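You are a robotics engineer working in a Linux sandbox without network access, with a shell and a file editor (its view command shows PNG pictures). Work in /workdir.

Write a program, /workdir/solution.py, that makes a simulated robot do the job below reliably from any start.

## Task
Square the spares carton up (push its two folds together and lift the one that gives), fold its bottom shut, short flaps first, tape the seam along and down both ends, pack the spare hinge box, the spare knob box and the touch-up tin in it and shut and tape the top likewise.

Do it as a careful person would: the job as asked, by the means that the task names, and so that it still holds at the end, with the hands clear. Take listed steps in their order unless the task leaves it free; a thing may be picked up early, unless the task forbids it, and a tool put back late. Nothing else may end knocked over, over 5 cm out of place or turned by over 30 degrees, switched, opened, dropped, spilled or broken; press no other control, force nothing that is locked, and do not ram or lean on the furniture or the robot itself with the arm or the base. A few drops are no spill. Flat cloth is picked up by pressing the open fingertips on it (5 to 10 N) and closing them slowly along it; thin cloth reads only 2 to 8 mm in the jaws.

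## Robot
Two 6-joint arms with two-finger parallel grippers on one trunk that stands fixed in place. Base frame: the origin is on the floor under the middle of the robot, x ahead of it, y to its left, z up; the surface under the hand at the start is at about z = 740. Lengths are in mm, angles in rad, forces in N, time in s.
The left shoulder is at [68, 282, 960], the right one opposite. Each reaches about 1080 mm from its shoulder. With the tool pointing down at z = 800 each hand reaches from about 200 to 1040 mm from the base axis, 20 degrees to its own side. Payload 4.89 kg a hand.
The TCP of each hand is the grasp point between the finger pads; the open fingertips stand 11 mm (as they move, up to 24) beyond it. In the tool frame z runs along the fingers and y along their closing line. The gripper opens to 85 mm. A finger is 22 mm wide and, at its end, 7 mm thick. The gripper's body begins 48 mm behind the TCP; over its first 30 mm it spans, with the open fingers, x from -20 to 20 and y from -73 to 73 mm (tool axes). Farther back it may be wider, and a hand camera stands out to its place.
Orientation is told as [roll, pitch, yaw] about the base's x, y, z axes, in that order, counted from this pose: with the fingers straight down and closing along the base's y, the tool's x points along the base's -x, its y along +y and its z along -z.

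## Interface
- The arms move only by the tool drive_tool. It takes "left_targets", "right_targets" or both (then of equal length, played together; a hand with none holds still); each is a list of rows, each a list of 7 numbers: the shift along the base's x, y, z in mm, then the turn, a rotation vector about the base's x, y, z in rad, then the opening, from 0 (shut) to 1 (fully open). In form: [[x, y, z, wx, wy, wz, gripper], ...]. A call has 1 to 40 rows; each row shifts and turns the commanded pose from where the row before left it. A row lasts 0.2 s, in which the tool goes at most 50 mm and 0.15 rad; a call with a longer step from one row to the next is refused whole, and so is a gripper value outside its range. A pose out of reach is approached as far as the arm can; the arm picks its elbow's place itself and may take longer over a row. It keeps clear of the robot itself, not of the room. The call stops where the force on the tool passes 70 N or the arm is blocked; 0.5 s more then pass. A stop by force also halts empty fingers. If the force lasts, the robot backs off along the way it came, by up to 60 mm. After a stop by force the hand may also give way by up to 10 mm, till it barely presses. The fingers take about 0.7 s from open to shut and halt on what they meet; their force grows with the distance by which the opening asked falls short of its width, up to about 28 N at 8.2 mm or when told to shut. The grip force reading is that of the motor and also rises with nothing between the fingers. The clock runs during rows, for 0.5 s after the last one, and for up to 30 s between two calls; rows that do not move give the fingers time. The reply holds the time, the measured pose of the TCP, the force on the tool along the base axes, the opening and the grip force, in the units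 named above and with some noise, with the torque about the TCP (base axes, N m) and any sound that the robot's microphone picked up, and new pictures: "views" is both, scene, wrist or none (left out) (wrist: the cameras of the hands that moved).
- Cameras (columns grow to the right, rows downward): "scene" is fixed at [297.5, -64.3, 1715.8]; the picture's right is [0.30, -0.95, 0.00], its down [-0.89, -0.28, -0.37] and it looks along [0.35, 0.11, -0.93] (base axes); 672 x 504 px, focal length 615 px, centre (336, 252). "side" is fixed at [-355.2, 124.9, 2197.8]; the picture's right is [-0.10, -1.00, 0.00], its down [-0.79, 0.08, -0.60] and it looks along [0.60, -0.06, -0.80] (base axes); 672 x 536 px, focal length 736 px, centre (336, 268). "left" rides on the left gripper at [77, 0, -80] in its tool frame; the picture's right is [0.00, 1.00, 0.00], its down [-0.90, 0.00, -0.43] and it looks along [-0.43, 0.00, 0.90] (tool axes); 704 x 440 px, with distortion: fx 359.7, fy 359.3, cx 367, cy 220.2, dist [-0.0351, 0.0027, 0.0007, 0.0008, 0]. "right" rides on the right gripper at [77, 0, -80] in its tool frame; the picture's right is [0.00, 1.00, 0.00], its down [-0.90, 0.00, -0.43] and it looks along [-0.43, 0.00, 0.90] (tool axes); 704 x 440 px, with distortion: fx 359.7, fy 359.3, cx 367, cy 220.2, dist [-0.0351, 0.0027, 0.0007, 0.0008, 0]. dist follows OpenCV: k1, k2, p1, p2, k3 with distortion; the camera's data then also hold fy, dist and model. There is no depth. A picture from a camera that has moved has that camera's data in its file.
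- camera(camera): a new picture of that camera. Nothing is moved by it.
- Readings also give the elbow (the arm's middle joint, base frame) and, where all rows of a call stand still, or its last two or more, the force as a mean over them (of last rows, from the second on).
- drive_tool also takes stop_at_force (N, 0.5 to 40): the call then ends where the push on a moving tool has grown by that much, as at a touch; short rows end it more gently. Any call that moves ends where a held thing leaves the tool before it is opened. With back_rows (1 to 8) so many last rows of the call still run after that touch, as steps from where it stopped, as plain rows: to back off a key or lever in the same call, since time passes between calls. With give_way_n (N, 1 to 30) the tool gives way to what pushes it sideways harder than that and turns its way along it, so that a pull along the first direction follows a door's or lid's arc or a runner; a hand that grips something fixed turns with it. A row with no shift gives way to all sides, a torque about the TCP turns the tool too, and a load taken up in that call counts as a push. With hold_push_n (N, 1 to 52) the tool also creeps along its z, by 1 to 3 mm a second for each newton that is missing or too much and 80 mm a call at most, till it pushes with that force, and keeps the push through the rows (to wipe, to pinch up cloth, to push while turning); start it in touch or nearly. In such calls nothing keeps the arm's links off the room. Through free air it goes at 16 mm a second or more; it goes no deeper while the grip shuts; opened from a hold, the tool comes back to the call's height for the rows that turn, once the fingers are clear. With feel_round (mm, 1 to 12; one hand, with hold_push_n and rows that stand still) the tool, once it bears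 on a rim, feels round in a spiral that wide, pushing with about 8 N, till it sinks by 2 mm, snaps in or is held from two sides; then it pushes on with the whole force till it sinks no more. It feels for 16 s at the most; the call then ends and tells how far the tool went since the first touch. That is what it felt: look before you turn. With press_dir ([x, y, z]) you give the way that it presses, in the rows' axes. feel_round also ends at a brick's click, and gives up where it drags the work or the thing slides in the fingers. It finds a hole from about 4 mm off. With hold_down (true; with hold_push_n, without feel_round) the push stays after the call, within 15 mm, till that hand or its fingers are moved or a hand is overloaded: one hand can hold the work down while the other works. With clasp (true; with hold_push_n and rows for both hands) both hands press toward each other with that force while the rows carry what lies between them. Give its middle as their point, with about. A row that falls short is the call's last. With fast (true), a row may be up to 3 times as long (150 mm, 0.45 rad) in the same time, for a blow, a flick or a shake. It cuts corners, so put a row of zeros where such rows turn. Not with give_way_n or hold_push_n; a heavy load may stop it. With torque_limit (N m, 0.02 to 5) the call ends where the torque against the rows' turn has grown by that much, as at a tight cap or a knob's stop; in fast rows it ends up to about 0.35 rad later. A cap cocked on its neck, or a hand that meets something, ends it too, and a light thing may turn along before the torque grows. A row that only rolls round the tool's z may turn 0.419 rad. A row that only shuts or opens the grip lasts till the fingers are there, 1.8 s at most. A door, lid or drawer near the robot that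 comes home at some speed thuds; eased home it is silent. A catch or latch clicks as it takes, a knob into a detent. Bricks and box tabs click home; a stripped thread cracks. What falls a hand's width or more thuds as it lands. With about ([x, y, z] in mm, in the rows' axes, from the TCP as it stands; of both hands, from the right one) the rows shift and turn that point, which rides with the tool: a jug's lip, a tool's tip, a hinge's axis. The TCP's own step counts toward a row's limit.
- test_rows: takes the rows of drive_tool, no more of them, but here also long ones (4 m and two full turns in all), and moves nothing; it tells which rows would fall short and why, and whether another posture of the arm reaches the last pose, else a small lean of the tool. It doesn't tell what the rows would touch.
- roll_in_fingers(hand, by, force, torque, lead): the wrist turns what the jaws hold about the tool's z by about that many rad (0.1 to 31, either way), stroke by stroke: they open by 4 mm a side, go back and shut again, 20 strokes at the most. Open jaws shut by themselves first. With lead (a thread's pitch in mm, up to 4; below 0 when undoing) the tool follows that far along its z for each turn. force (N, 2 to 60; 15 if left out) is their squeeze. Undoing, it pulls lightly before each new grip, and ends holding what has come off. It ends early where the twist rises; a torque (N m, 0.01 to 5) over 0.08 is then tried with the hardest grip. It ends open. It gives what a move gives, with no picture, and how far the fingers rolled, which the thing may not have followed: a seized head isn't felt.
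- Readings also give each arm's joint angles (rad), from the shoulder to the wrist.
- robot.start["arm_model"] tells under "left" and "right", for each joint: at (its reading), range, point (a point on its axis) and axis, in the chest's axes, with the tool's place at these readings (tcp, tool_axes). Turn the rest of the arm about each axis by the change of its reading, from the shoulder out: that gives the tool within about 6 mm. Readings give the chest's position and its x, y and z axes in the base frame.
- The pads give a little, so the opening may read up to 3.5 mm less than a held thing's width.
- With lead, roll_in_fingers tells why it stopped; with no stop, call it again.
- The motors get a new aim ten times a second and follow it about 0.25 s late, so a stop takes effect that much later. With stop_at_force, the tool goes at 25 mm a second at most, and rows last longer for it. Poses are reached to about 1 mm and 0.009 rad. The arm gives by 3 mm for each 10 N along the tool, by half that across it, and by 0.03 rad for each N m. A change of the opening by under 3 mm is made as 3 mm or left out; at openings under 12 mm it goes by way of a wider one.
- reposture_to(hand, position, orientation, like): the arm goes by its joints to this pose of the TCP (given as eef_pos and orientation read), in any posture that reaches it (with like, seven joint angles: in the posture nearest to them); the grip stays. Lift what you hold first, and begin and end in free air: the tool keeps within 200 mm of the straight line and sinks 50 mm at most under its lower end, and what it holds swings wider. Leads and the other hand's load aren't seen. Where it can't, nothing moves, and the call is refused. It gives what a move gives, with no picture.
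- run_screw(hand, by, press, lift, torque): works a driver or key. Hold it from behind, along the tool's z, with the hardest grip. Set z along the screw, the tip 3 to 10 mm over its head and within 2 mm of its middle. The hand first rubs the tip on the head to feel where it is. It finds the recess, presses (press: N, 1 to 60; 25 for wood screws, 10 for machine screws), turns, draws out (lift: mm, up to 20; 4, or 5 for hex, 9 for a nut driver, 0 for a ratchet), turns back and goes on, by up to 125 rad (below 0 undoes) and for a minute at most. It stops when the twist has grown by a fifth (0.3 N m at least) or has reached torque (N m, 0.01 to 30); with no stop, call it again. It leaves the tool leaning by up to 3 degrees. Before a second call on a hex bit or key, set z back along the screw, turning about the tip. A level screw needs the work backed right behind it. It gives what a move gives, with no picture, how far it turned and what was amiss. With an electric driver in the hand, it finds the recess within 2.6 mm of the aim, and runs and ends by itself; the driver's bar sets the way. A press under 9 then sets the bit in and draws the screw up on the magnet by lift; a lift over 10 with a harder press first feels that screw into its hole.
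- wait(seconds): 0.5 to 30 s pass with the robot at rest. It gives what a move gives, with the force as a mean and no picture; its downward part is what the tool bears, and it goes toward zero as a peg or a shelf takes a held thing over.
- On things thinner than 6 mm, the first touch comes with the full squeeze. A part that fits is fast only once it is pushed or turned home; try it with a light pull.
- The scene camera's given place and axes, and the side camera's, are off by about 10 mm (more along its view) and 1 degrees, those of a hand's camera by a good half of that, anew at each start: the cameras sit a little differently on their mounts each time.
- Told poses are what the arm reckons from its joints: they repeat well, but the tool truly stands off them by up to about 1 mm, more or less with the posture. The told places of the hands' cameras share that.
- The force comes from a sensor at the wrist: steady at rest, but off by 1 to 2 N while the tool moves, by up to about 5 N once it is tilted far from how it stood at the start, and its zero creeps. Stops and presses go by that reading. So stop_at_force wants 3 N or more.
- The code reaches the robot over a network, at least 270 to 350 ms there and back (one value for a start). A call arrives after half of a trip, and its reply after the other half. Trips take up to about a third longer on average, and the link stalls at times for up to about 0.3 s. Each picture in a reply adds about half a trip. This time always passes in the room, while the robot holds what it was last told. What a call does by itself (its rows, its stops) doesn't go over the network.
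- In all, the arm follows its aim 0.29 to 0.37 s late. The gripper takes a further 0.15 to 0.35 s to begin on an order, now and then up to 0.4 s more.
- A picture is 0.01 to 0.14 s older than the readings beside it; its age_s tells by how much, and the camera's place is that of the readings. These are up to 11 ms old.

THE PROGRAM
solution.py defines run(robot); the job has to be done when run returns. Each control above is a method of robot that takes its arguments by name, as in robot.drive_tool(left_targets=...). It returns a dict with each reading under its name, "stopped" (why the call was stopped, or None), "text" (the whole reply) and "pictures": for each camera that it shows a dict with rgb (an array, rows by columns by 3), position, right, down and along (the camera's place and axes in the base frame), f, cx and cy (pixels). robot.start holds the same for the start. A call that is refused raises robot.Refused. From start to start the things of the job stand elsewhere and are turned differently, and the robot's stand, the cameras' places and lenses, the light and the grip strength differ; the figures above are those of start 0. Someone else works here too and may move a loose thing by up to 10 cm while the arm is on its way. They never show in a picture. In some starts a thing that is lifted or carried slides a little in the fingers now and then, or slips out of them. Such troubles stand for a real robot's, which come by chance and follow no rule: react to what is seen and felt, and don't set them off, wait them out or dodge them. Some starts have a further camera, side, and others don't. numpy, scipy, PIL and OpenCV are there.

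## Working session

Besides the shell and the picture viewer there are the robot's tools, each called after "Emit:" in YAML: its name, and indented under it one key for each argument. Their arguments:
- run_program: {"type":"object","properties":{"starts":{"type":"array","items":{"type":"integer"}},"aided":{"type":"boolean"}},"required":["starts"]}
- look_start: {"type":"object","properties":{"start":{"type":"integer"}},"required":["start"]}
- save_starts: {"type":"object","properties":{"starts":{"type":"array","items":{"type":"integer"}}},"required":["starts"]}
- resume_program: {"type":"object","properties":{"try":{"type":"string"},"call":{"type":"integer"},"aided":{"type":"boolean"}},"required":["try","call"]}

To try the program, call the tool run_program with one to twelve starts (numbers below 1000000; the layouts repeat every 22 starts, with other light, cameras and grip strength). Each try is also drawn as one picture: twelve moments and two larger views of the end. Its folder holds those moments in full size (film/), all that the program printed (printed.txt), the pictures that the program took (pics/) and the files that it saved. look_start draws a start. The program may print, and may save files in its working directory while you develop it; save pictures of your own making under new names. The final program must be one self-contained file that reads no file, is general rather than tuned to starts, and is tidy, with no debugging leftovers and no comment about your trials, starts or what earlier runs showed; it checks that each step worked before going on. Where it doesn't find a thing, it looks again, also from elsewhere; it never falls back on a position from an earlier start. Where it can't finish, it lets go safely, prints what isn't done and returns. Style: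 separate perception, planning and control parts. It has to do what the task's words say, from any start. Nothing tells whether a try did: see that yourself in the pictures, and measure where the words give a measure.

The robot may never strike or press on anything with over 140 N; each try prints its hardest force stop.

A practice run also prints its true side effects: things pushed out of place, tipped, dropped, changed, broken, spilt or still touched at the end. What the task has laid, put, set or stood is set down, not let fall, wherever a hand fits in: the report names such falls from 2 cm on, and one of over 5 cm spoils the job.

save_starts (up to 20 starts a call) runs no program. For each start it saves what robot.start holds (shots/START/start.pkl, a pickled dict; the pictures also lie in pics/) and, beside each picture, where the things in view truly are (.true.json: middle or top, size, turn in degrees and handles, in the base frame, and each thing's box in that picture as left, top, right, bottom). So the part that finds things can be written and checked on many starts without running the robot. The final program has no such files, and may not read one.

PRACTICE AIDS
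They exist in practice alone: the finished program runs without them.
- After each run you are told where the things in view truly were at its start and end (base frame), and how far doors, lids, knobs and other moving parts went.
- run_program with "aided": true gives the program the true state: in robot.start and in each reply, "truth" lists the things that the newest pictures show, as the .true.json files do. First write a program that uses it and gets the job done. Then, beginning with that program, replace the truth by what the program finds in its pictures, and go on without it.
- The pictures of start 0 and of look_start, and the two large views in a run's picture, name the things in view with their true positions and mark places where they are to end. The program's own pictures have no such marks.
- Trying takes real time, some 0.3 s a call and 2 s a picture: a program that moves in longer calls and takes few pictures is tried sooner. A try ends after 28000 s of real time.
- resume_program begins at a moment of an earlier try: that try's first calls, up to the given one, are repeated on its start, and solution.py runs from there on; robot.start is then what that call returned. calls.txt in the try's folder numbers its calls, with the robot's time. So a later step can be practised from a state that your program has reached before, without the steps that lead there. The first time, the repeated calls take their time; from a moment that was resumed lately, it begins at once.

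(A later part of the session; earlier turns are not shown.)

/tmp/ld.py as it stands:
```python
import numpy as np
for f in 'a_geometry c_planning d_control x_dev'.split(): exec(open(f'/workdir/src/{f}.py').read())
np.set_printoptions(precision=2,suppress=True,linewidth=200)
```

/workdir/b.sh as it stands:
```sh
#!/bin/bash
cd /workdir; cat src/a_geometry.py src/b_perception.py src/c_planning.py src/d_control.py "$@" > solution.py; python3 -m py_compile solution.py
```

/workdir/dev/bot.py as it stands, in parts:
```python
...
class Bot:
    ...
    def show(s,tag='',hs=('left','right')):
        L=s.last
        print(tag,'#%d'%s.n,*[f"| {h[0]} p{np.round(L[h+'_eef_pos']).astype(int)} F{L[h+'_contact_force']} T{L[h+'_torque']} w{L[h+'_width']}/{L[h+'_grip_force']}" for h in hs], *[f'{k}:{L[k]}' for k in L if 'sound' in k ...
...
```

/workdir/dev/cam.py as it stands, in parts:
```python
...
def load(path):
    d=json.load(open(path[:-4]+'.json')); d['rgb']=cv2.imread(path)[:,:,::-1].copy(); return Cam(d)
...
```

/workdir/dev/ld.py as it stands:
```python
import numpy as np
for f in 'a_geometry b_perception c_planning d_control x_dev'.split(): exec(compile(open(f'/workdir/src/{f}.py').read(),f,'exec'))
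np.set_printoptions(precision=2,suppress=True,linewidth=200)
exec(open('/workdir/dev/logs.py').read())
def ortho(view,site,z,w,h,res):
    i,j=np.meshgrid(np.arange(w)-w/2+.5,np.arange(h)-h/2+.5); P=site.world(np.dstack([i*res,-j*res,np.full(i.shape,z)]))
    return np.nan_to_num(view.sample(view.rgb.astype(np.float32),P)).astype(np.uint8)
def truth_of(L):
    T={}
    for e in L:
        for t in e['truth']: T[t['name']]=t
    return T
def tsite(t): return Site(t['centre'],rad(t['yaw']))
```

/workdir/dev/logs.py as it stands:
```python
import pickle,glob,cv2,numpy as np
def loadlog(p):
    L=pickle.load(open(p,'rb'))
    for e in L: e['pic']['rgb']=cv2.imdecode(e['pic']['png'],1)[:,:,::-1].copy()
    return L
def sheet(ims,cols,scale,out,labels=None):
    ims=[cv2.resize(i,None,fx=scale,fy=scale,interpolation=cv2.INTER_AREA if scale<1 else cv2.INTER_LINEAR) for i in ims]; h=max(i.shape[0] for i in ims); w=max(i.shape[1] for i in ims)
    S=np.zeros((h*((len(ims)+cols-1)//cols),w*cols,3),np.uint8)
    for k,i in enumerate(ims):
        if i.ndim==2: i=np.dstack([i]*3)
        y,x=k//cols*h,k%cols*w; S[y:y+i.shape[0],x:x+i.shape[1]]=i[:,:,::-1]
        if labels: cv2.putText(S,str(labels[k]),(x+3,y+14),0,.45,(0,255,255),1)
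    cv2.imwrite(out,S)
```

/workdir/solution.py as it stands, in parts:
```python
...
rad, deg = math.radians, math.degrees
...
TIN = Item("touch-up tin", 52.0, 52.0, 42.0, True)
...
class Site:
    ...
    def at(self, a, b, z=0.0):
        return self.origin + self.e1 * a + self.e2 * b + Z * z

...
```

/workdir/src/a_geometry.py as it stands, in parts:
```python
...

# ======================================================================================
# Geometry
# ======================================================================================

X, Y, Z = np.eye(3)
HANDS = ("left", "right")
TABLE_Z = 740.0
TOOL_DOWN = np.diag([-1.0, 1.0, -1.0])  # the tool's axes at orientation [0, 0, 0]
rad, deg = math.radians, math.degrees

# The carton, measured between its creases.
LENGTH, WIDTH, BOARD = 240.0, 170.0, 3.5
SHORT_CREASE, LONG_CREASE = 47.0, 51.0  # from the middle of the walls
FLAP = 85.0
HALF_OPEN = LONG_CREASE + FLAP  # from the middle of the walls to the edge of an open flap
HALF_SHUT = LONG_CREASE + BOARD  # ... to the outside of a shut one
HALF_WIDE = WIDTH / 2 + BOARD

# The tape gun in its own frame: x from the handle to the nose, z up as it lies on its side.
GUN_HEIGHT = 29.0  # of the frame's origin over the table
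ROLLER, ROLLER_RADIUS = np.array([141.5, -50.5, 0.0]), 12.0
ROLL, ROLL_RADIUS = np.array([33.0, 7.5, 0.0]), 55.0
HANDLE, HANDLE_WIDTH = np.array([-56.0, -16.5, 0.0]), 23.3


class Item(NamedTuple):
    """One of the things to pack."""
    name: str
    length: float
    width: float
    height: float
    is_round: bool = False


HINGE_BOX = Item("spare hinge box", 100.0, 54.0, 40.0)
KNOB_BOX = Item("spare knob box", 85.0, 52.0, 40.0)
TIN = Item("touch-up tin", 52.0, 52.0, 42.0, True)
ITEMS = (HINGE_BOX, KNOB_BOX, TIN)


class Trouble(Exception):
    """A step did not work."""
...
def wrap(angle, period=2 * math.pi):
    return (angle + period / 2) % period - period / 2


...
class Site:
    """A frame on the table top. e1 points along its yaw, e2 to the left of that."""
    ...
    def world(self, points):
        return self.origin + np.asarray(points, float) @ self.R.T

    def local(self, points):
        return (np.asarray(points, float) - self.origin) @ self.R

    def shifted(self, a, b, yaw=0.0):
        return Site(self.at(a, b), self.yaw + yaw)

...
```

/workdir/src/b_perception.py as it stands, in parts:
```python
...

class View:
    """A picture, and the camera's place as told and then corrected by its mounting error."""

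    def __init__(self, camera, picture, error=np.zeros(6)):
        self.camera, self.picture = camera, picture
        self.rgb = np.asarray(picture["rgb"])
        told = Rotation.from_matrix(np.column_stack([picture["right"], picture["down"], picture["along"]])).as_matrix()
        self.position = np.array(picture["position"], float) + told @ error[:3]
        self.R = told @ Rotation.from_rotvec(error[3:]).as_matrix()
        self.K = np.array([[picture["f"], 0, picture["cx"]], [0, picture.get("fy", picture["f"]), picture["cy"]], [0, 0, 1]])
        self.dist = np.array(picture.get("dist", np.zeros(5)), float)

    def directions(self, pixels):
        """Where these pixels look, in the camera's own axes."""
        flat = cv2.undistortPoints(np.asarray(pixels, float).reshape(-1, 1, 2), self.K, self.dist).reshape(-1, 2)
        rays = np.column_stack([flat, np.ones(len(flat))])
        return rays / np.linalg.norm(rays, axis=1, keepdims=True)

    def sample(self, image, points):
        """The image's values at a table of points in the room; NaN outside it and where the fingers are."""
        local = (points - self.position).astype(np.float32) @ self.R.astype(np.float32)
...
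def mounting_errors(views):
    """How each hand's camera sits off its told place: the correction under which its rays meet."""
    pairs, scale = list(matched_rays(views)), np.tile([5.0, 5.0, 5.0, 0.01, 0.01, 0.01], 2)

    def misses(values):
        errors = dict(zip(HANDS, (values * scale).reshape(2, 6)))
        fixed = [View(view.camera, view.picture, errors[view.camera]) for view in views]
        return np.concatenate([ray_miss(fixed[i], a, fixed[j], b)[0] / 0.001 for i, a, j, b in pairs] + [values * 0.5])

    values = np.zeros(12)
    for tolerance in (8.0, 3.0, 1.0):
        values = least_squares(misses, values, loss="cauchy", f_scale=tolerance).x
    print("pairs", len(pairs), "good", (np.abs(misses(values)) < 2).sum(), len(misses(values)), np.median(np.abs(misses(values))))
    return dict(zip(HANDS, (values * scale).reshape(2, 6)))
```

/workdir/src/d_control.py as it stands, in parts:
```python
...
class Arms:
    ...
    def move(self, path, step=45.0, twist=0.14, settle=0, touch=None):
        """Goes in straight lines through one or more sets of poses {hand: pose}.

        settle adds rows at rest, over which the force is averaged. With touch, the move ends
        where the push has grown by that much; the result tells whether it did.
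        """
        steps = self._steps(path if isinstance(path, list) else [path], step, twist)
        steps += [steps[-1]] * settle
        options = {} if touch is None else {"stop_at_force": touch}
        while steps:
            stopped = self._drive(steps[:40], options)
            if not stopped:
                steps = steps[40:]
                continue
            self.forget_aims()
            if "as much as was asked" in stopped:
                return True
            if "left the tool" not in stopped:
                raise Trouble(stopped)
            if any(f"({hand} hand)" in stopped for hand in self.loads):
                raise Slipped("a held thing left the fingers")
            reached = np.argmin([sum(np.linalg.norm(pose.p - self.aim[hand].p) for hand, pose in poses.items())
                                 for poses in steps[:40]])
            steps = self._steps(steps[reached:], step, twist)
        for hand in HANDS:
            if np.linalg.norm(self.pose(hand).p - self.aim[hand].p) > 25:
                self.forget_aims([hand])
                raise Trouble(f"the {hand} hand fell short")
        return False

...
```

View /workdir/v/a.png

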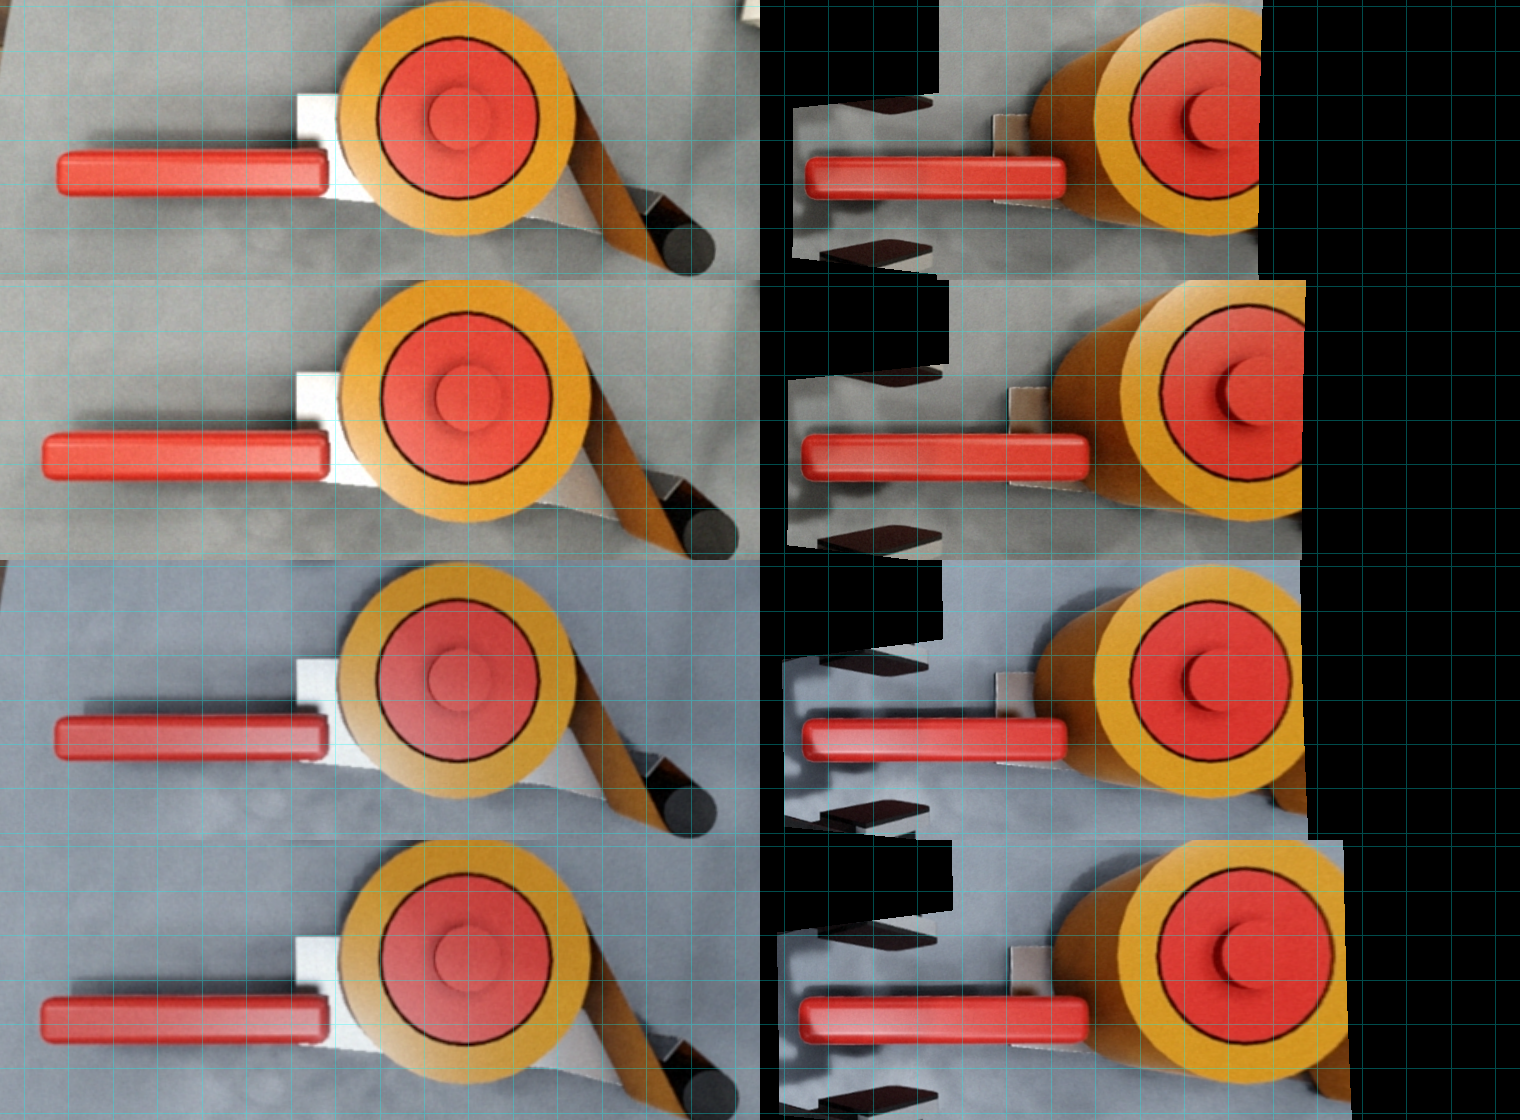

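```bash
cd /workdir && cat > /tmp/m.py <<'EOF'
exec(open('/workdir/dev/ld.py').read()); cal=pickle.load(open('/tmp/cal.pkl','rb'))
ims=[]
for cam,tag in (('scene','rest'),('left','survey0'),('left','flat')):
  for p in sorted(cal):
    L=loadlog(p); T=truth_of(L); E=cal[p]
    e=[e for e in L if e['tag']==tag and e['cam']==cam][0]; ims.append(ortho(View(cam,e['pic'],E.get(cam,np.zeros(6))),tsite(T[TIN.name]),42,190,190,.6))
sheet(ims,8,1,'/tmp/a.png'); ims=[]
for p in sorted(cal):
    L=loadlog(p); T=truth_of(L); E=cal[p]; g=tsite(T['red tape gun']); tab=Site(Site(g.origin,rad(-45)).at(-816,-219),rad(-45))
    e=[e for e in L if e['tag']=='survey0' and e['cam']=='left'][0]; im=ortho(View('left',e['pic'],E['left']),tab.shifted(250,250),0,380,380,2)
    cv2.line(im,(65,0),(65,380),(255,0,255),1); cv2.line(im,(0,315),(380,315),(255,0,255),1); ims.append(im)
sheet(ims,4,1,'/tmp/b.png'); cv2.imwrite('v/a.png',np.vstack([cv2.imread('/tmp/a.png'),cv2.imread('/tmp/b.png')]))
EOF
python3 /tmp/m.py
```

```text
(no output)
```

View /workdir/v/a.png

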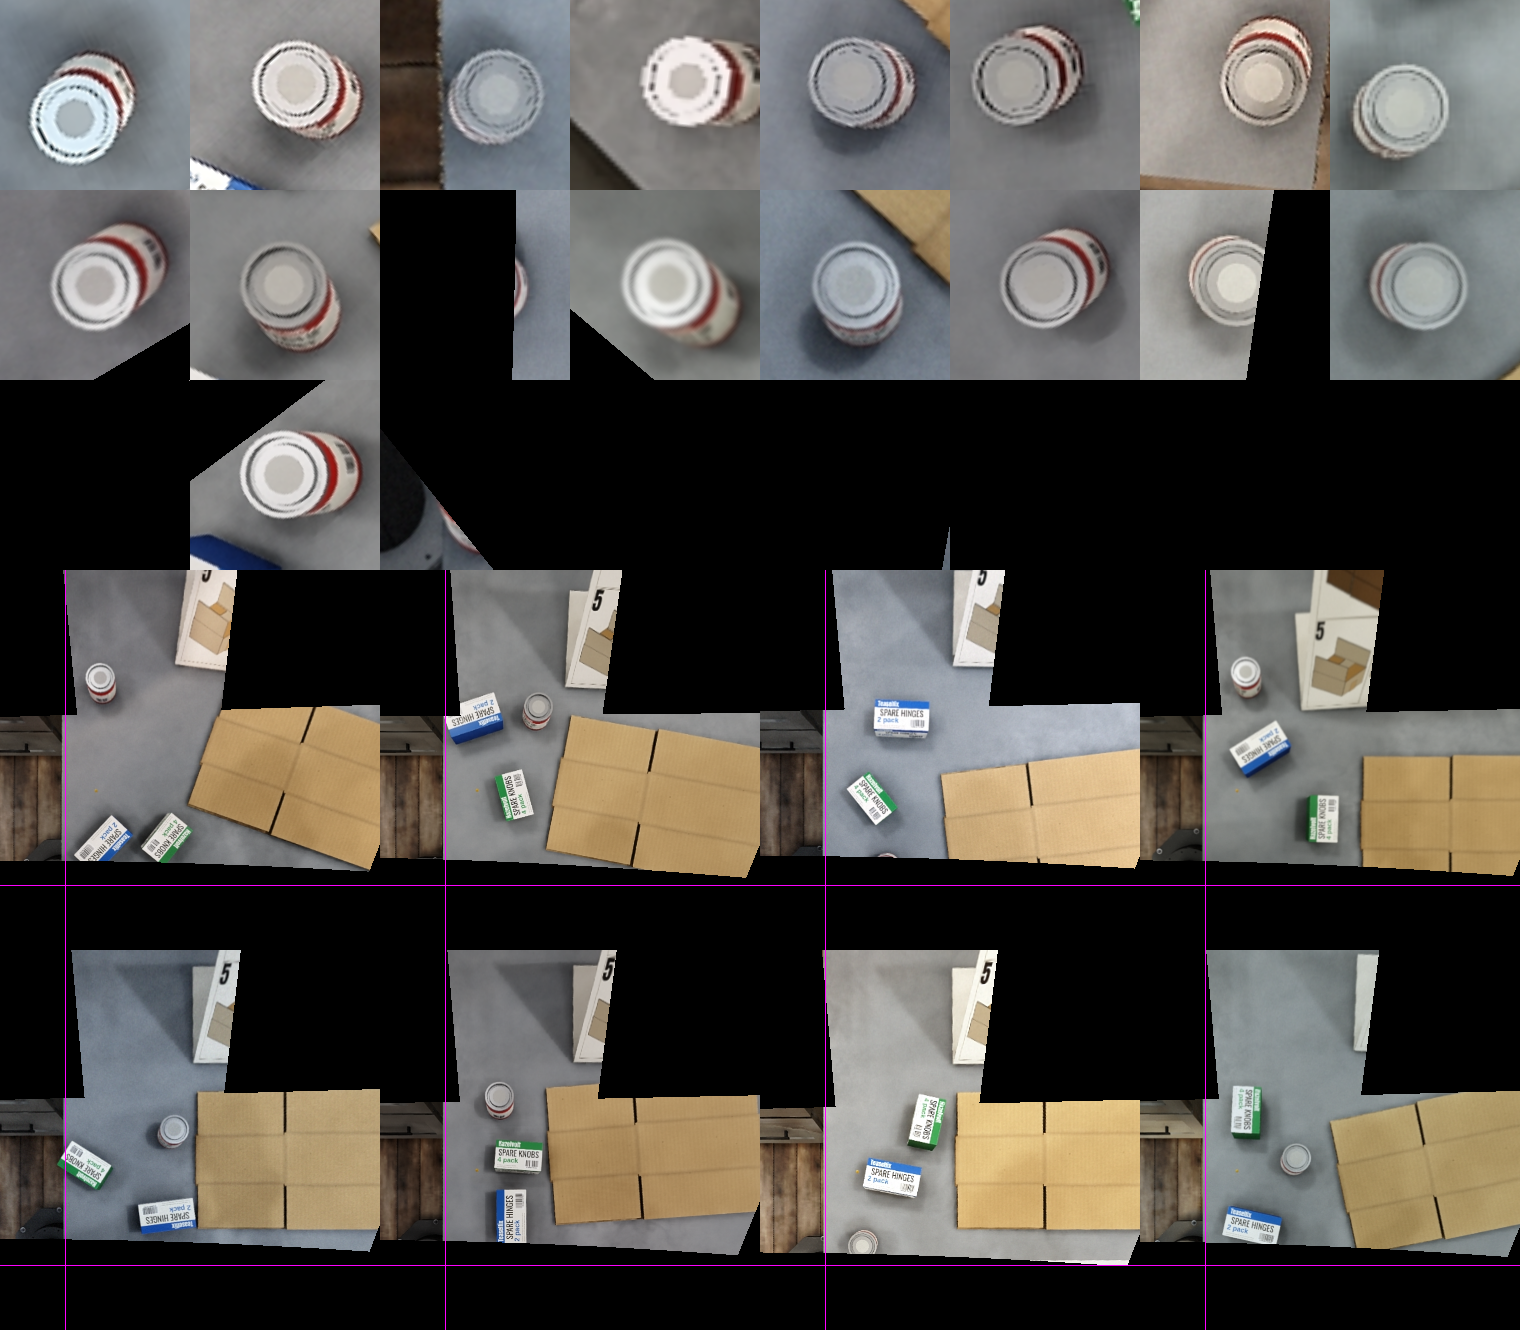

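```bash
cd /workdir && python3 - <<'EOF'
p='src/b_perception.py'; s=open(p).read()
s=s.replace('''    print("pairs", len(pairs), "good", (np.abs(misses(values)) < 2).sum(), len(misses(values)), np.median(np.abs(misses(values))))
''','''    for hand in HANDS:
        if sum(len(a) for i, a, j, _ in pairs if views[i].camera == views[j].camera == hand) < 100:
            raise Trouble(f"the {hand} hand's camera sees too little to be calibrated")
''')
s=s.replace('''        self.dist = np.array(picture.get("dist", np.zeros(5)), float)
''','''        self.dist = np.array(picture.get("dist", np.zeros(5)), float)
        self.tints = {}

    def tint(self, name, blur=0.7):
        """How much each pixel has of a colour; a clear edge is a step of 1 to 2."""
        key = (name, round(blur, 1))
        if key not in self.tints:
            self.tints[key] = cv2.GaussianBlur(TINTS[name](*cv2.split(self.rgb.astype(np.float32))), (0, 0), key[1])
        return self.tints[key]
''')
s=s.replace('''class View:''','''def _warmth(r, b):
    return (r - b) / (r + b + 20)


def _table_tint(r, g, b):
    """Likeness to the grey that most of the picture's middle greys have."""
    grey = (np.abs(_warmth(r, b)) < 0.12) & (g > 85) & (g < 200)
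    light, warmth = np.log(g + 10), _warmth(r, b)
    off = np.hypot((light - np.median(light[grey])) / 0.3, (warmth - np.median(warmth[grey])) / 0.1)
    return -2 * np.clip(off - 0.5, 0, 1)


TINTS = {
    "table": _table_tint,
    "white": lambda r, g, b: 4 * np.log(np.minimum(np.minimum(r, g), b) + 15),
    "card": lambda r, g, b: 7 * np.clip(_warmth(r, b), 0.04, 0.32),
    "red": lambda r, g, b: 9 * np.clip(np.minimum(r + b - 2 * g, r - b) / (r + g + b + 30), 0.03, 0.25),
    "blue": lambda r, g, b: 11 * np.clip((b - np.maximum(r, g)) / (r + g + b + 30), 0.03, 0.21),
    "green": lambda r, g, b: 11 * np.clip((g - np.maximum(r, b)) / (r + g + b + 30), 0.01, 0.19),
}


class View:''')
s+='''# ======================================================================================
# Perception: finding things by their outlines
# ======================================================================================

class Edge(NamedTuple):
    """Points along an edge in a thing's own frame, and the ways from them in which a tint falls off."""
    tint: str
    points: np.ndarray
    outward: np.ndarray


class Shape(NamedTuple):
    """A thing's edges, how coarsely it can be searched for, and the score from which it counts as seen."""
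    edges: list
    grain: float
    enough: float


def line(tint, a, b, outward, count):
    points = np.linspace(a, b, 2 * count + 1)[1::2]
    return Edge(tint, points, np.tile(np.asarray(outward, float), (count, 1)))


def joined(*edges):
    return Edge(edges[0].tint, np.vstack([e.points for e in edges]), np.vstack([e.outward for e in edges]))


def rectangle(tint, low, high, z, counts):
    (x0, y0), (x1, y1) = low, high
    return joined(line(tint, (x0, y0, z), (x1, y0, z), -Y, counts[0]), line(tint, (x0, y1, z), (x1, y1, z), Y, counts[0]),
                  line(tint, (x0, y0, z), (x0, y1, z), -X, counts[1]), line(tint, (x1, y0, z), (x1, y1, z), X, counts[1]))


def circle(tint, middle, radius, count, sign=1):
    angles = np.arange(count) * 2 * math.pi / count
    outward = np.column_stack([np.cos(angles), np.sin(angles), np.zeros(count)])
    return Edge(tint, middle + outward * radius, outward * sign)


def box_shape(item, band_tint):
    """The label on a box's top: a coloured band along one side, the rest white."""
    a, b, band = item.length / 2, item.width / 2, item.width * 0.24
    return Shape([rectangle("white", (-a, -b), (a, band), item.height, (9, 7)),
                  rectangle(band_tint, (-a, band), (a, b), item.height, (9, 1))], 5.0, 0.45)


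def lid_shape(item):
    """The dark groove round a tin's lid."""
    top = Z * item.height
    return Shape([joined(circle("white", top, 23.3, 24, -1), circle("white", top, 20.7, 24))], 1.3, 0.35)


TABLE_SHAPE = Shape([joined(line("table", (20, 0, 0), (700, 0, 0), -Y, 40),
                            line("table", (0, 20, 0), (0, 600, 0), -X, 40))], 10.0, 0.3)
ITEM_SHAPES = {HINGE_BOX: box_shape(HINGE_BOX, "blue"), KNOB_BOX: box_shape(KNOB_BOX, "green"), TIN: lid_shape(TIN)}
GUN_SHAPE = Shape([joined(circle("red", ROLL + Z * 54, 36.5, 24),
                          rectangle("red", (-152.5, -27.5), (-23, -5.5), 42, (14, 4)))], 7.0, 0.45)
FLAT_SHAPE = Shape([rectangle("card", (-LENGTH / 2, -HALF_OPEN), (LENGTH / 2 + WIDTH, HALF_OPEN), 6, (24, 24))], 12.0, 0.45)


def outline_scores(view, shape, places, spread):
    """How well the picture bears a shape out at each place (x, y, yaw): 1 if all of its edges show.

    Each edge point is judged by the tint at this distance to either side of it.
    """
    if len(places) > 20000:
        return np.concatenate([outline_scores(view, shape, part, spread) for part in np.array_split(places, len(places) // 10000)])
    x, y, yaw = places.T[:, :, None].astype(np.float32)
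    c, s = np.cos(yaw), np.sin(yaw)
    blur = max(0.7, 0.35 * spread / pixel_size(view, shape, places.mean(axis=0)))

    def tints(edge, side):
        a, b, z = (edge.points + edge.outward * side * spread).T.astype(np.float32)
        points = np.stack([x + c * a - s * b, y + s * a + c * b, np.broadcast_to(TABLE_Z + z, (len(x), len(z)))], axis=-1)
        return view.sample(view.tint(edge.tint, blur), points)

    steps = np.hstack([tints(edge, -1) - tints(edge, 1) for edge in shape.edges])
    return np.nan_to_num(np.tanh(steps)).mean(axis=1)


def pixel_size(view, shape, place):
    top = np.array([place[0], place[1], TABLE_Z + shape.edges[0].points[0, 2]])
    return float(np.linalg.norm(top - view.position)) / view.K[0, 0]


def locate(view, shape, near, reach, swing):
    """The best place for a shape within reach (along e1, along e2) and swing (of yaw) of a site, and its score."""
    size = max(np.linalg.norm(edge.points[:, :2], axis=1).max() for edge in shape.edges)

    def grid(extents, step):
        ranges = [np.linspace(-extent, extent, 2 * math.ceil(extent * scale / step) + 1)
                  for extent, scale in zip(extents, (1, 1, size))]
        return np.array(np.meshgrid(*ranges)).reshape(3, -1).T

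    places = grid((*np.broadcast_to(reach, 2), swing), 1.4 * shape.grain)
    places = places @ near.R.T + (*near.origin[:2], near.yaw)
    scores, found = outline_scores(view, shape, places, shape.grain), []
    for _ in range(5):
        place = places[np.argmax(scores)]
        scores[np.linalg.norm((places - place) * (1, 1, size), axis=1) < 4 * shape.grain] = -1
        finest = min(shape.grain, max(1.0, 1.5 * pixel_size(view, shape, place)))
        for step in shape.grain * 0.6 ** np.arange(1, math.log(0.15 * finest / shape.grain, 0.6) + 1):
            nearby = place + grid((2 * step, 2 * step, 2 * step / size * (swing > 0)), step * 1.01)
            place = nearby[np.argmax(outline_scores(view, shape, nearby, max(finest, 1.3 * step)))]
        found.append((outline_scores(view, shape, place[None], min(shape.grain, 2 * finest))[0], tuple(place)))
    score, place = max(found)
    return Site(place[:2], wrap(place[2])), float(score)


'''
open(p,'w').write(s)
p='src/a_geometry.py'; s=open(p).read()
s=s.replace('np.array([33.0, 7.5, 0.0]), 55.0','np.array([36.6, 10.0, 0.0]), 54.0'); open(p,'w').write(s)
EOF
cat >> dev/ld.py <<'EOF'
def ttable(T): return Site(Site(T['red tape gun']['centre'],rad(-45)).at(-816,-219),rad(-45))
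def err(found,true,period=2*math.pi):
    s,sc=found; d=true.local(s.origin); return '%5.1f %5.1f %5.1f s%.2f'%(d[0],d[1],deg(wrap(s.yaw-true.yaw,period)),sc)
EOF
cat > /tmp/m.py <<'EOF'
exec(open('/workdir/dev/ld.py').read()); cal=pickle.load(open('/tmp/cal.pkl','rb')); import time
rng=np.random.default_rng(0)
def off(s,r,a): return s.shifted(*rng.uniform(-r,r,2),rad(rng.uniform(-a,a)))
for p in sorted(cal):
    L=loadlog(p); T=truth_of(L); E=cal[p]; V={(e['cam'],e['tag']):View(e['cam'],e['pic'],E.get(e['cam'],np.zeros(6))) for e in L}; t=time.time()
    o=[]
    for item in ITEMS:
        tr=tsite(T[item.name]); o.append(err(locate(V['left',item.name],ITEM_SHAPES[item],off(tr,20,10),40,0 if item.is_round else rad(25)),tr,1e-9 if item.is_round else 7))
    tr=tsite(T['red tape gun'])
    for k in ('gun over','gun near'):
        o.append(err(locate(V['right',k],GUN_SHAPE,off(tr,20,10),60,rad(25)),tr) if ('right',k) in V else ' '*23)
    tr=tsite(T['spares carton']); o.append(err(locate(V['left','flat'],FLAT_SHAPE,off(tr,50,10),120,rad(30)),tr))
    print(p[9:16],' | '.join(o),'%.1fs'%(time.time()-t))
EOF
python3 /tmp/m.py
```

```text
start10   0.7  -0.5  -0.1 s0.95 |   0.9  -0.5  -0.2 s0.95 |   9.0 -19.9  -0.0 s0.40 |  -1.3  -0.6  -0.1 s0.96 |   0.5  -1.0   0.0 s0.84 |   1.3  -0.5  -0.1 s0.71 0.9s
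start12   0.3  -0.3   0.6 s0.73 |   0.9  -1.3  -0.1 s0.87 | -14.6 -14.2   0.0 s0.45 |   0.7  -0.7   0.1 s0.77 |                         |   2.0   0.9   0.6 s0.74 0.5s
start18  -1.4  -0.7  -0.1 s0.88 |  -0.1  -0.6   0.0 s0.93 |  -1.2  20.6  -0.0 s0.46 |  -1.0  -0.3  -0.7 s0.87 |  -1.2  -0.8  -0.1 s0.81 |   0.6  -1.2  -0.1 s0.53 0.6s
start3/   0.5   0.3   0.1 s0.86 |   0.7   0.4  -0.5 s0.93 | -14.2 -14.0   0.0 s0.49 |  -1.5  -2.7  -0.1 s0.95 |   0.9  -2.6   0.2 s0.77 |   3.6  -0.7  -0.2 s0.63 0.7s
start4/   0.1   0.7   0.4 s0.80 |  -0.0  -0.1  -0.2 s0.90 | -12.6 -13.9  -0.0 s0.51 |  -0.6  -1.4   0.1 s0.95 |  -0.4  -1.1   0.2 s0.91 |   2.7   0.6   0.4 s0.57 0.8s
start5/   0.7  -0.6   2.0 s0.95 |  -0.8   0.5   1.6 s0.67 |   9.3 -15.9   0.0 s0.50 |   0.2  -0.0  -0.1 s0.94 |   1.8   0.1   0.4 s0.78 |   2.5   2.1   0.6 s0.62 0.8s
start8/  -0.9  -0.3   0.4 s0.67 |   2.5   0.4  -0.4 s0.93 |  -1.7 -22.4   0.0 s0.43 |  -2.0  -0.3   0.2 s0.95 |  -2.0   0.2   0.3 s0.83 |   1.9  -1.9  -0.0 s0.72 0.8s
start9/  -0.0  -0.2   0.6 s0.83 |   0.8   0.2   0.1 s0.93 |  -8.0  17.4   0.0 s0.50 |  -0.4  -0.1  -0.0 s0.95 |  -0.1  -0.1   0.2 s0.78 |   3.1   0.2   0.0 s0.64 1.0s
```

```bash
cd /workdir && cat > /tmp/m.py <<'EOF'
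exec(open('/workdir/dev/ld.py').read()); cal=pickle.load(open('/tmp/cal.pkl','rb')); import time
ims=[]
for p in sorted(cal):
    L=loadlog(p); T=truth_of(L); E=cal[p]; V={(e['cam'],e['tag']):View(e['cam'],e['pic'],E.get(e['cam'],np.zeros(6))) for e in L}
    v=V['left',TIN.name]; tr=tsite(T[TIN.name]); 
    if p==sorted(cal)[0]:
      print([round(float(np.mean(v.sample(v.tint('white'),tr.world(circle('white',Z*42,r,24).points)[None]))),1) for r in np.arange(16,29,1.)])
      print(outline_scores(v,ITEM_SHAPES[TIN],np.array([[*tr.origin[:2],0]]),1.3))
    v=V['left','flat']; tr=tsite(T['spares carton']); o=[]
    for a,b,n in [((-120,-45,6),(-120,45,6),-X),((-120,55,6),(-120,130,6),-X),((290,-45,6),(290,45,6),X),((290,55,6),(290,130,6),X),((-110,136,6),(40,136,6),Y),((130,136,6),(280,136,6),Y),((-110,-136,6),(40,-136,6),-Y),((130,-136,6),(280,-136,6),-Y)]:
        e=line('card',a,b,n,20); ds=np.arange(-10,10,.25); pr=np.array([np.nanmean(v.sample(v.tint('card'),tr.world(e.points+n*d)[None])) for d in ds])
        o.append(ds[np.argmin(np.abs(pr-(pr[0]+pr[-1])/2))])
    print(np.array(o))
    if len(ims)<2: ims.append(ortho(v,tr.shifted(85,0),6,780,520,.6))
sheet(ims,2,1,'v/a.png')
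EOF
python3 /tmp/m.py
```

```text
[22.2, 22.1, 21.9, 21.0, 20.2, 20.1, 20.9, 21.8, 22.1, 22.0, 21.3, 20.0, 19.3]
[0.19]
[ 2.5  -2.    4.    1.25 -0.5   0.25  1.    5.25]
[ 1.   -2.25  5.    0.75 -0.25  4.25 -0.5   1.  ]
[ 1.   -3.25  3.25 -0.5  -2.    0.25  0.25  2.75]
[ 2.25 -2.75  6.    4.25 -0.5   0.75  0.5   4.25]
[ 0.   -3.75  5.25  1.25 -1.25  2.25 -1.    2.  ]
[ 1.5  -2.75  5.25  1.5   1.    4.75 -1.75  1.25]
[ 0.75 -2.75  4.75  0.5  -2.75  1.    2.    4.  ]
[ 0.   -4.5   5.25  1.75 -1.    0.75 -1.    3.25]
```

View /workdir/v/a.png

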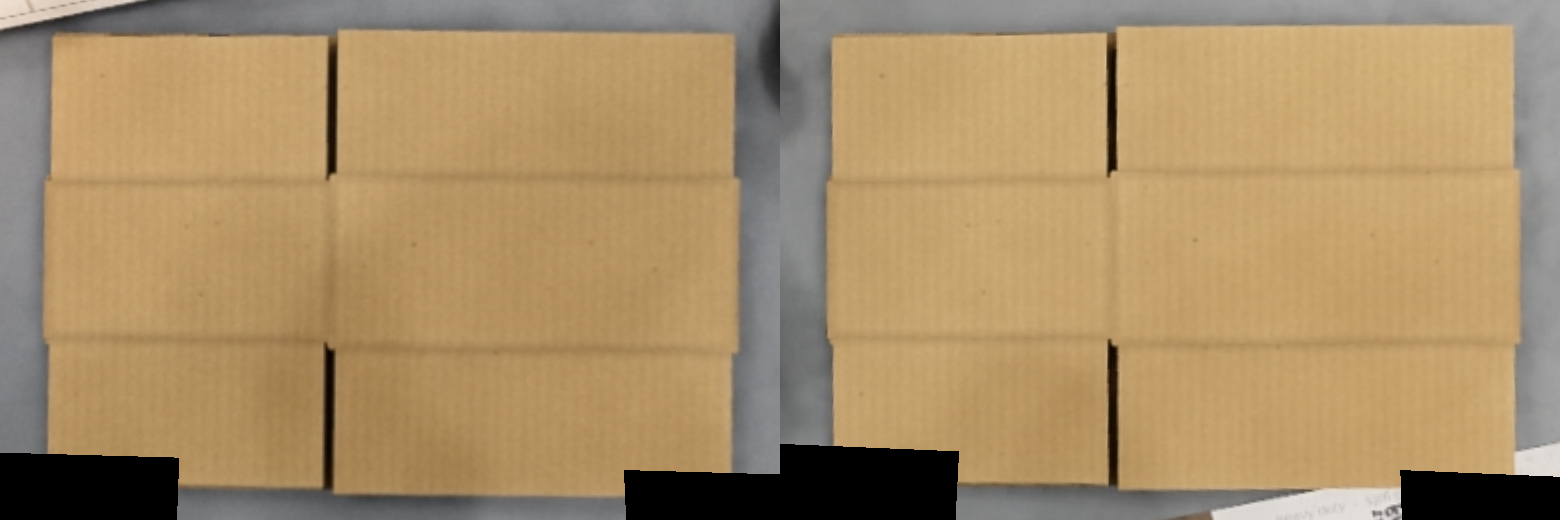

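```bash
cd /workdir && python3 - <<'EOF'
p='src/b_perception.py'; s=open(p).read()
s=s.replace('circle("white", top, 23.3, 24, -1), circle("white", top, 20.7, 24))], 1.3, 0.35','circle("white", top, 22.0, 24, -1), circle("white", top, 19.0, 24))], 1.5, 0.55')
s=s.replace('''FLAT_SHAPE = Shape([rectangle("card", (-LENGTH / 2, -HALF_OPEN), (LENGTH / 2 + WIDTH, HALF_OPEN), 6, (24, 24))], 12.0, 0.45)
''','''FLAT_SHAPE = Shape([joined(*(edge for side in (-1, 1) for edge in (
    line("card", (-117, side * 55, 7), (-117, side * HALF_OPEN, 7), -X, 12),
    line("card", (291, side * 55, 9), (291, side * HALF_OPEN, 9), X, 12),
    line("card", (-117, side * HALF_OPEN, 5), (48, side * HALF_OPEN, 5), Y * side, 10),
    line("card", (54, side * HALF_OPEN, 14), (291, side * HALF_OPEN, 14), Y * side, 14))))], 12.0, 0.45)
''')
s=s.replace('def outline_scores(view, shape, places, spread):','def outline_scores(view, shape, places, spread, gain=1.0):')
s=s.replace('outline_scores(view, shape, part, spread) for part in np.array_split(places, len(places) // 10000)])','outline_scores(view, shape, part, spread, gain)\n                               for part in np.array_split(places, len(places) // 10000)])')
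s=s.replace('np.tanh(steps))','np.tanh(gain * steps))')
s=s.replace('''            place = nearby[np.argmax(outline_scores(view, shape, nearby, max(finest, 1.3 * step)))]
''','''            place = nearby[np.argmax(outline_scores(view, shape, nearby, max(finest, 1.3 * step), 0.4))]
''')
open(p,'w').write(s)
EOF
cat > /tmp/m.py <<'EOF'
exec(open('/workdir/dev/ld.py').read()); cal=pickle.load(open('/tmp/cal.pkl','rb')); import time
rng=np.random.default_rng(0)
def off(s,r,a): return s.shifted(*rng.uniform(-r,r,2),rad(rng.uniform(-a,a)))
W=[]
for p in sorted(cal):
    L=loadlog(p); T=truth_of(L); E=cal[p]; V={(e['cam'],e['tag']):View(e['cam'],e['pic'],E.get(e['cam'],np.zeros(6))) for e in L}; t=time.time()
    o=[]
    for item in ITEMS:
        tr=tsite(T[item.name]); o.append(err(locate(V['left',item.name],ITEM_SHAPES[item],off(tr,20,10),40,0 if item.is_round else rad(25)),tr,1e-9 if item.is_round else 7))
    tr=tsite(T['red tape gun'])
    for k in ('gun over','gun near'):
        o.append(err(locate(V['right',k],GUN_SHAPE,off(tr,20,10),60,rad(25)),tr) if ('right',k) in V else ' '*23)
    tr=tsite(T['spares carton']); o.append(err(locate(V['left','flat'],FLAT_SHAPE,off(tr,50,10),120,rad(30)),tr))
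    print(p[9:16],' | '.join(o),'%.1fs'%(time.time()-t)); t=time.time()
    v=V['scene','rest']; o=[]; tab,sc=locate(v,TABLE_SHAPE,Site((300,0),rad(-45)),250,rad(12)); o.append(err((tab,sc),ttable(T)))
    for item in ITEMS:
        o.append(err(locate(v,ITEM_SHAPES[item],tab.shifted(220,260),(240,280),0 if item.is_round else math.pi),tsite(T[item.name]),1e-9 if item.is_round else 7))
    o.append(err(locate(v,GUN_SHAPE,tab.shifted(780,260),(260,260),math.pi),tsite(T['red tape gun'])))
    o.append(err(locate(v,FLAT_SHAPE,tab.shifted(400,200),(220,160),rad(60)),tsite(T['spares carton'])))
    W.append(p[9:16]+' '+' | '.join(o)+' %.1fs'%(time.time()-t))
print('\n'.join(W))
EOF
python3 /tmp/m.py
```

```text
start10   0.4  -0.5  -0.1 s0.95 |   0.9  -0.4  -0.3 s0.95 |  -0.1   0.3  -0.0 s0.75 |  -1.3  -0.6  -0.1 s0.96 |   0.5  -0.9   0.1 s0.84 |  -1.7  -0.8  -0.6 s0.77 1.0s
start12   0.4  -0.5   0.6 s0.73 |   0.8  -1.2  -0.1 s0.87 |  -0.1   1.4   0.0 s0.72 |   0.7  -0.7   0.0 s0.77 |                         |  -0.6   0.4   0.3 s0.75 0.7s
start18  -1.2  -0.7  -0.1 s0.88 |   0.3  -0.4  -0.1 s0.93 |  -0.0  -0.6  -0.0 s0.75 |  -1.4  -0.5  -0.6 s0.85 |  -1.2  -0.9  -0.1 s0.81 |  -3.3  -1.1  -0.1 s0.49 0.6s
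start3/   0.4   0.2  -0.0 s0.86 |   0.7   0.3  -0.6 s0.93 |   0.8   0.6   0.0 s0.71 |  -1.5  -2.7  -0.0 s0.95 |   0.8  -2.2   0.3 s0.76 |  -0.6  -0.0  -0.3 s0.67 1.0s
start4/   0.0   0.8   0.4 s0.80 |   0.0   0.0  -0.1 s0.89 |   1.1   1.2  -0.0 s0.71 |  -0.6  -1.4   0.1 s0.95 |  -0.5  -1.1   0.2 s0.91 |   0.1   0.0   0.2 s0.58 0.9s
start5/   0.7  -0.5   2.0 s0.95 |  -0.4   0.4   1.6 s0.67 |  -1.2   1.9   0.0 s0.71 |   0.2  -0.0  -0.1 s0.94 |   1.8   0.1   0.4 s0.78 |  -0.5   1.6   0.2 s0.65 0.9s
start8/  -0.7  -0.3   0.4 s0.67 |   2.2   0.4  -0.2 s0.93 |   0.8   1.0   0.0 s0.72 |  -1.9  -0.3   0.2 s0.95 |  -2.1   0.1   0.2 s0.82 |  -0.7  -2.2   0.2 s0.75 0.6s
start9/   0.4  -0.3   0.4 s0.83 |   0.6   0.2   0.3 s0.93 |   0.5  -1.5   0.0 s0.73 |  -0.3  -0.1  -0.0 s0.95 |  -0.3  -0.2   0.2 s0.78 |   0.3  -0.2  -0.1 s0.64 0.7s
start10 -13.1  24.2  -0.0 s0.91 |  -3.0 -11.2 -50.0 s0.81 |  -4.4  -9.6 -51.2 s0.81 | -13.0 -15.9   0.0 s0.67 |  13.3   6.8  -6.2 s0.71 | -11.4  10.5  -0.5 s0.82 6.1s
start12   5.7  14.2  -0.4 s0.74 |  -7.2   8.9  -9.3 s0.67 |  -1.7  -9.8  -0.3 s0.74 |   5.4   7.4  -0.0 s0.67 |  66.7 -15.5 136.5 s0.27 |   6.4   0.5  -0.1 s0.88 6.9s
start18  -7.0  22.2   0.9 s0.62 |  -4.5  23.1   0.8 s0.79 | -15.4   8.9   2.0 s0.73 |  16.5   0.3  -0.0 s0.30 |  26.0 -19.4  -6.0 s0.72 |  12.7  22.3   0.3 s0.51 6.9s
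start3/  12.1 261.6   0.1 s0.77 | -10.0  13.8  -8.4 s0.69 | 253.5 155.8  85.9 s0.41 | -129.6 219.3  -0.0 s0.30 |  69.2 -13.8 137.2 s0.43 |   4.6 199.0   2.1 s0.35 7.6s
start4/   4.5  11.5   0.9 s0.85 |  -8.2  -3.3   1.7 s0.73 |  -2.8  -5.9   1.0 s0.72 |  -2.9   9.1   0.0 s0.62 |   9.2  -7.6  -3.5 s0.42 |   6.2   8.1   0.6 s0.85 5.8s
start5/   8.0  20.3  -0.5 s0.84 |   8.1 -14.0   0.5 s0.79 |  14.3  10.5   0.4 s0.78 | -19.3   8.4   0.0 s0.61 |  -0.2 -17.6  -8.4 s0.70 |  16.1   6.3  -0.4 s0.88 7.1s
start8/  10.8 -12.6   1.9 s0.78 |   9.2 -14.7   5.4 s0.79 |  16.8  12.8  -9.8 s0.74 |  16.6   6.5   0.0 s0.76 |  -1.1   2.3  -2.3 s0.64 |   2.7 -12.1   1.3 s0.88 6.5s
start9/  -2.8  -5.8   0.3 s0.87 |   5.1 -14.7   1.3 s0.80 |  13.8   1.5   2.8 s0.66 | -10.5  -7.1   0.0 s0.47 | -10.6  -4.0   0.7 s0.70 |  -0.3 -13.6   0.2 s0.86 5.9s
```

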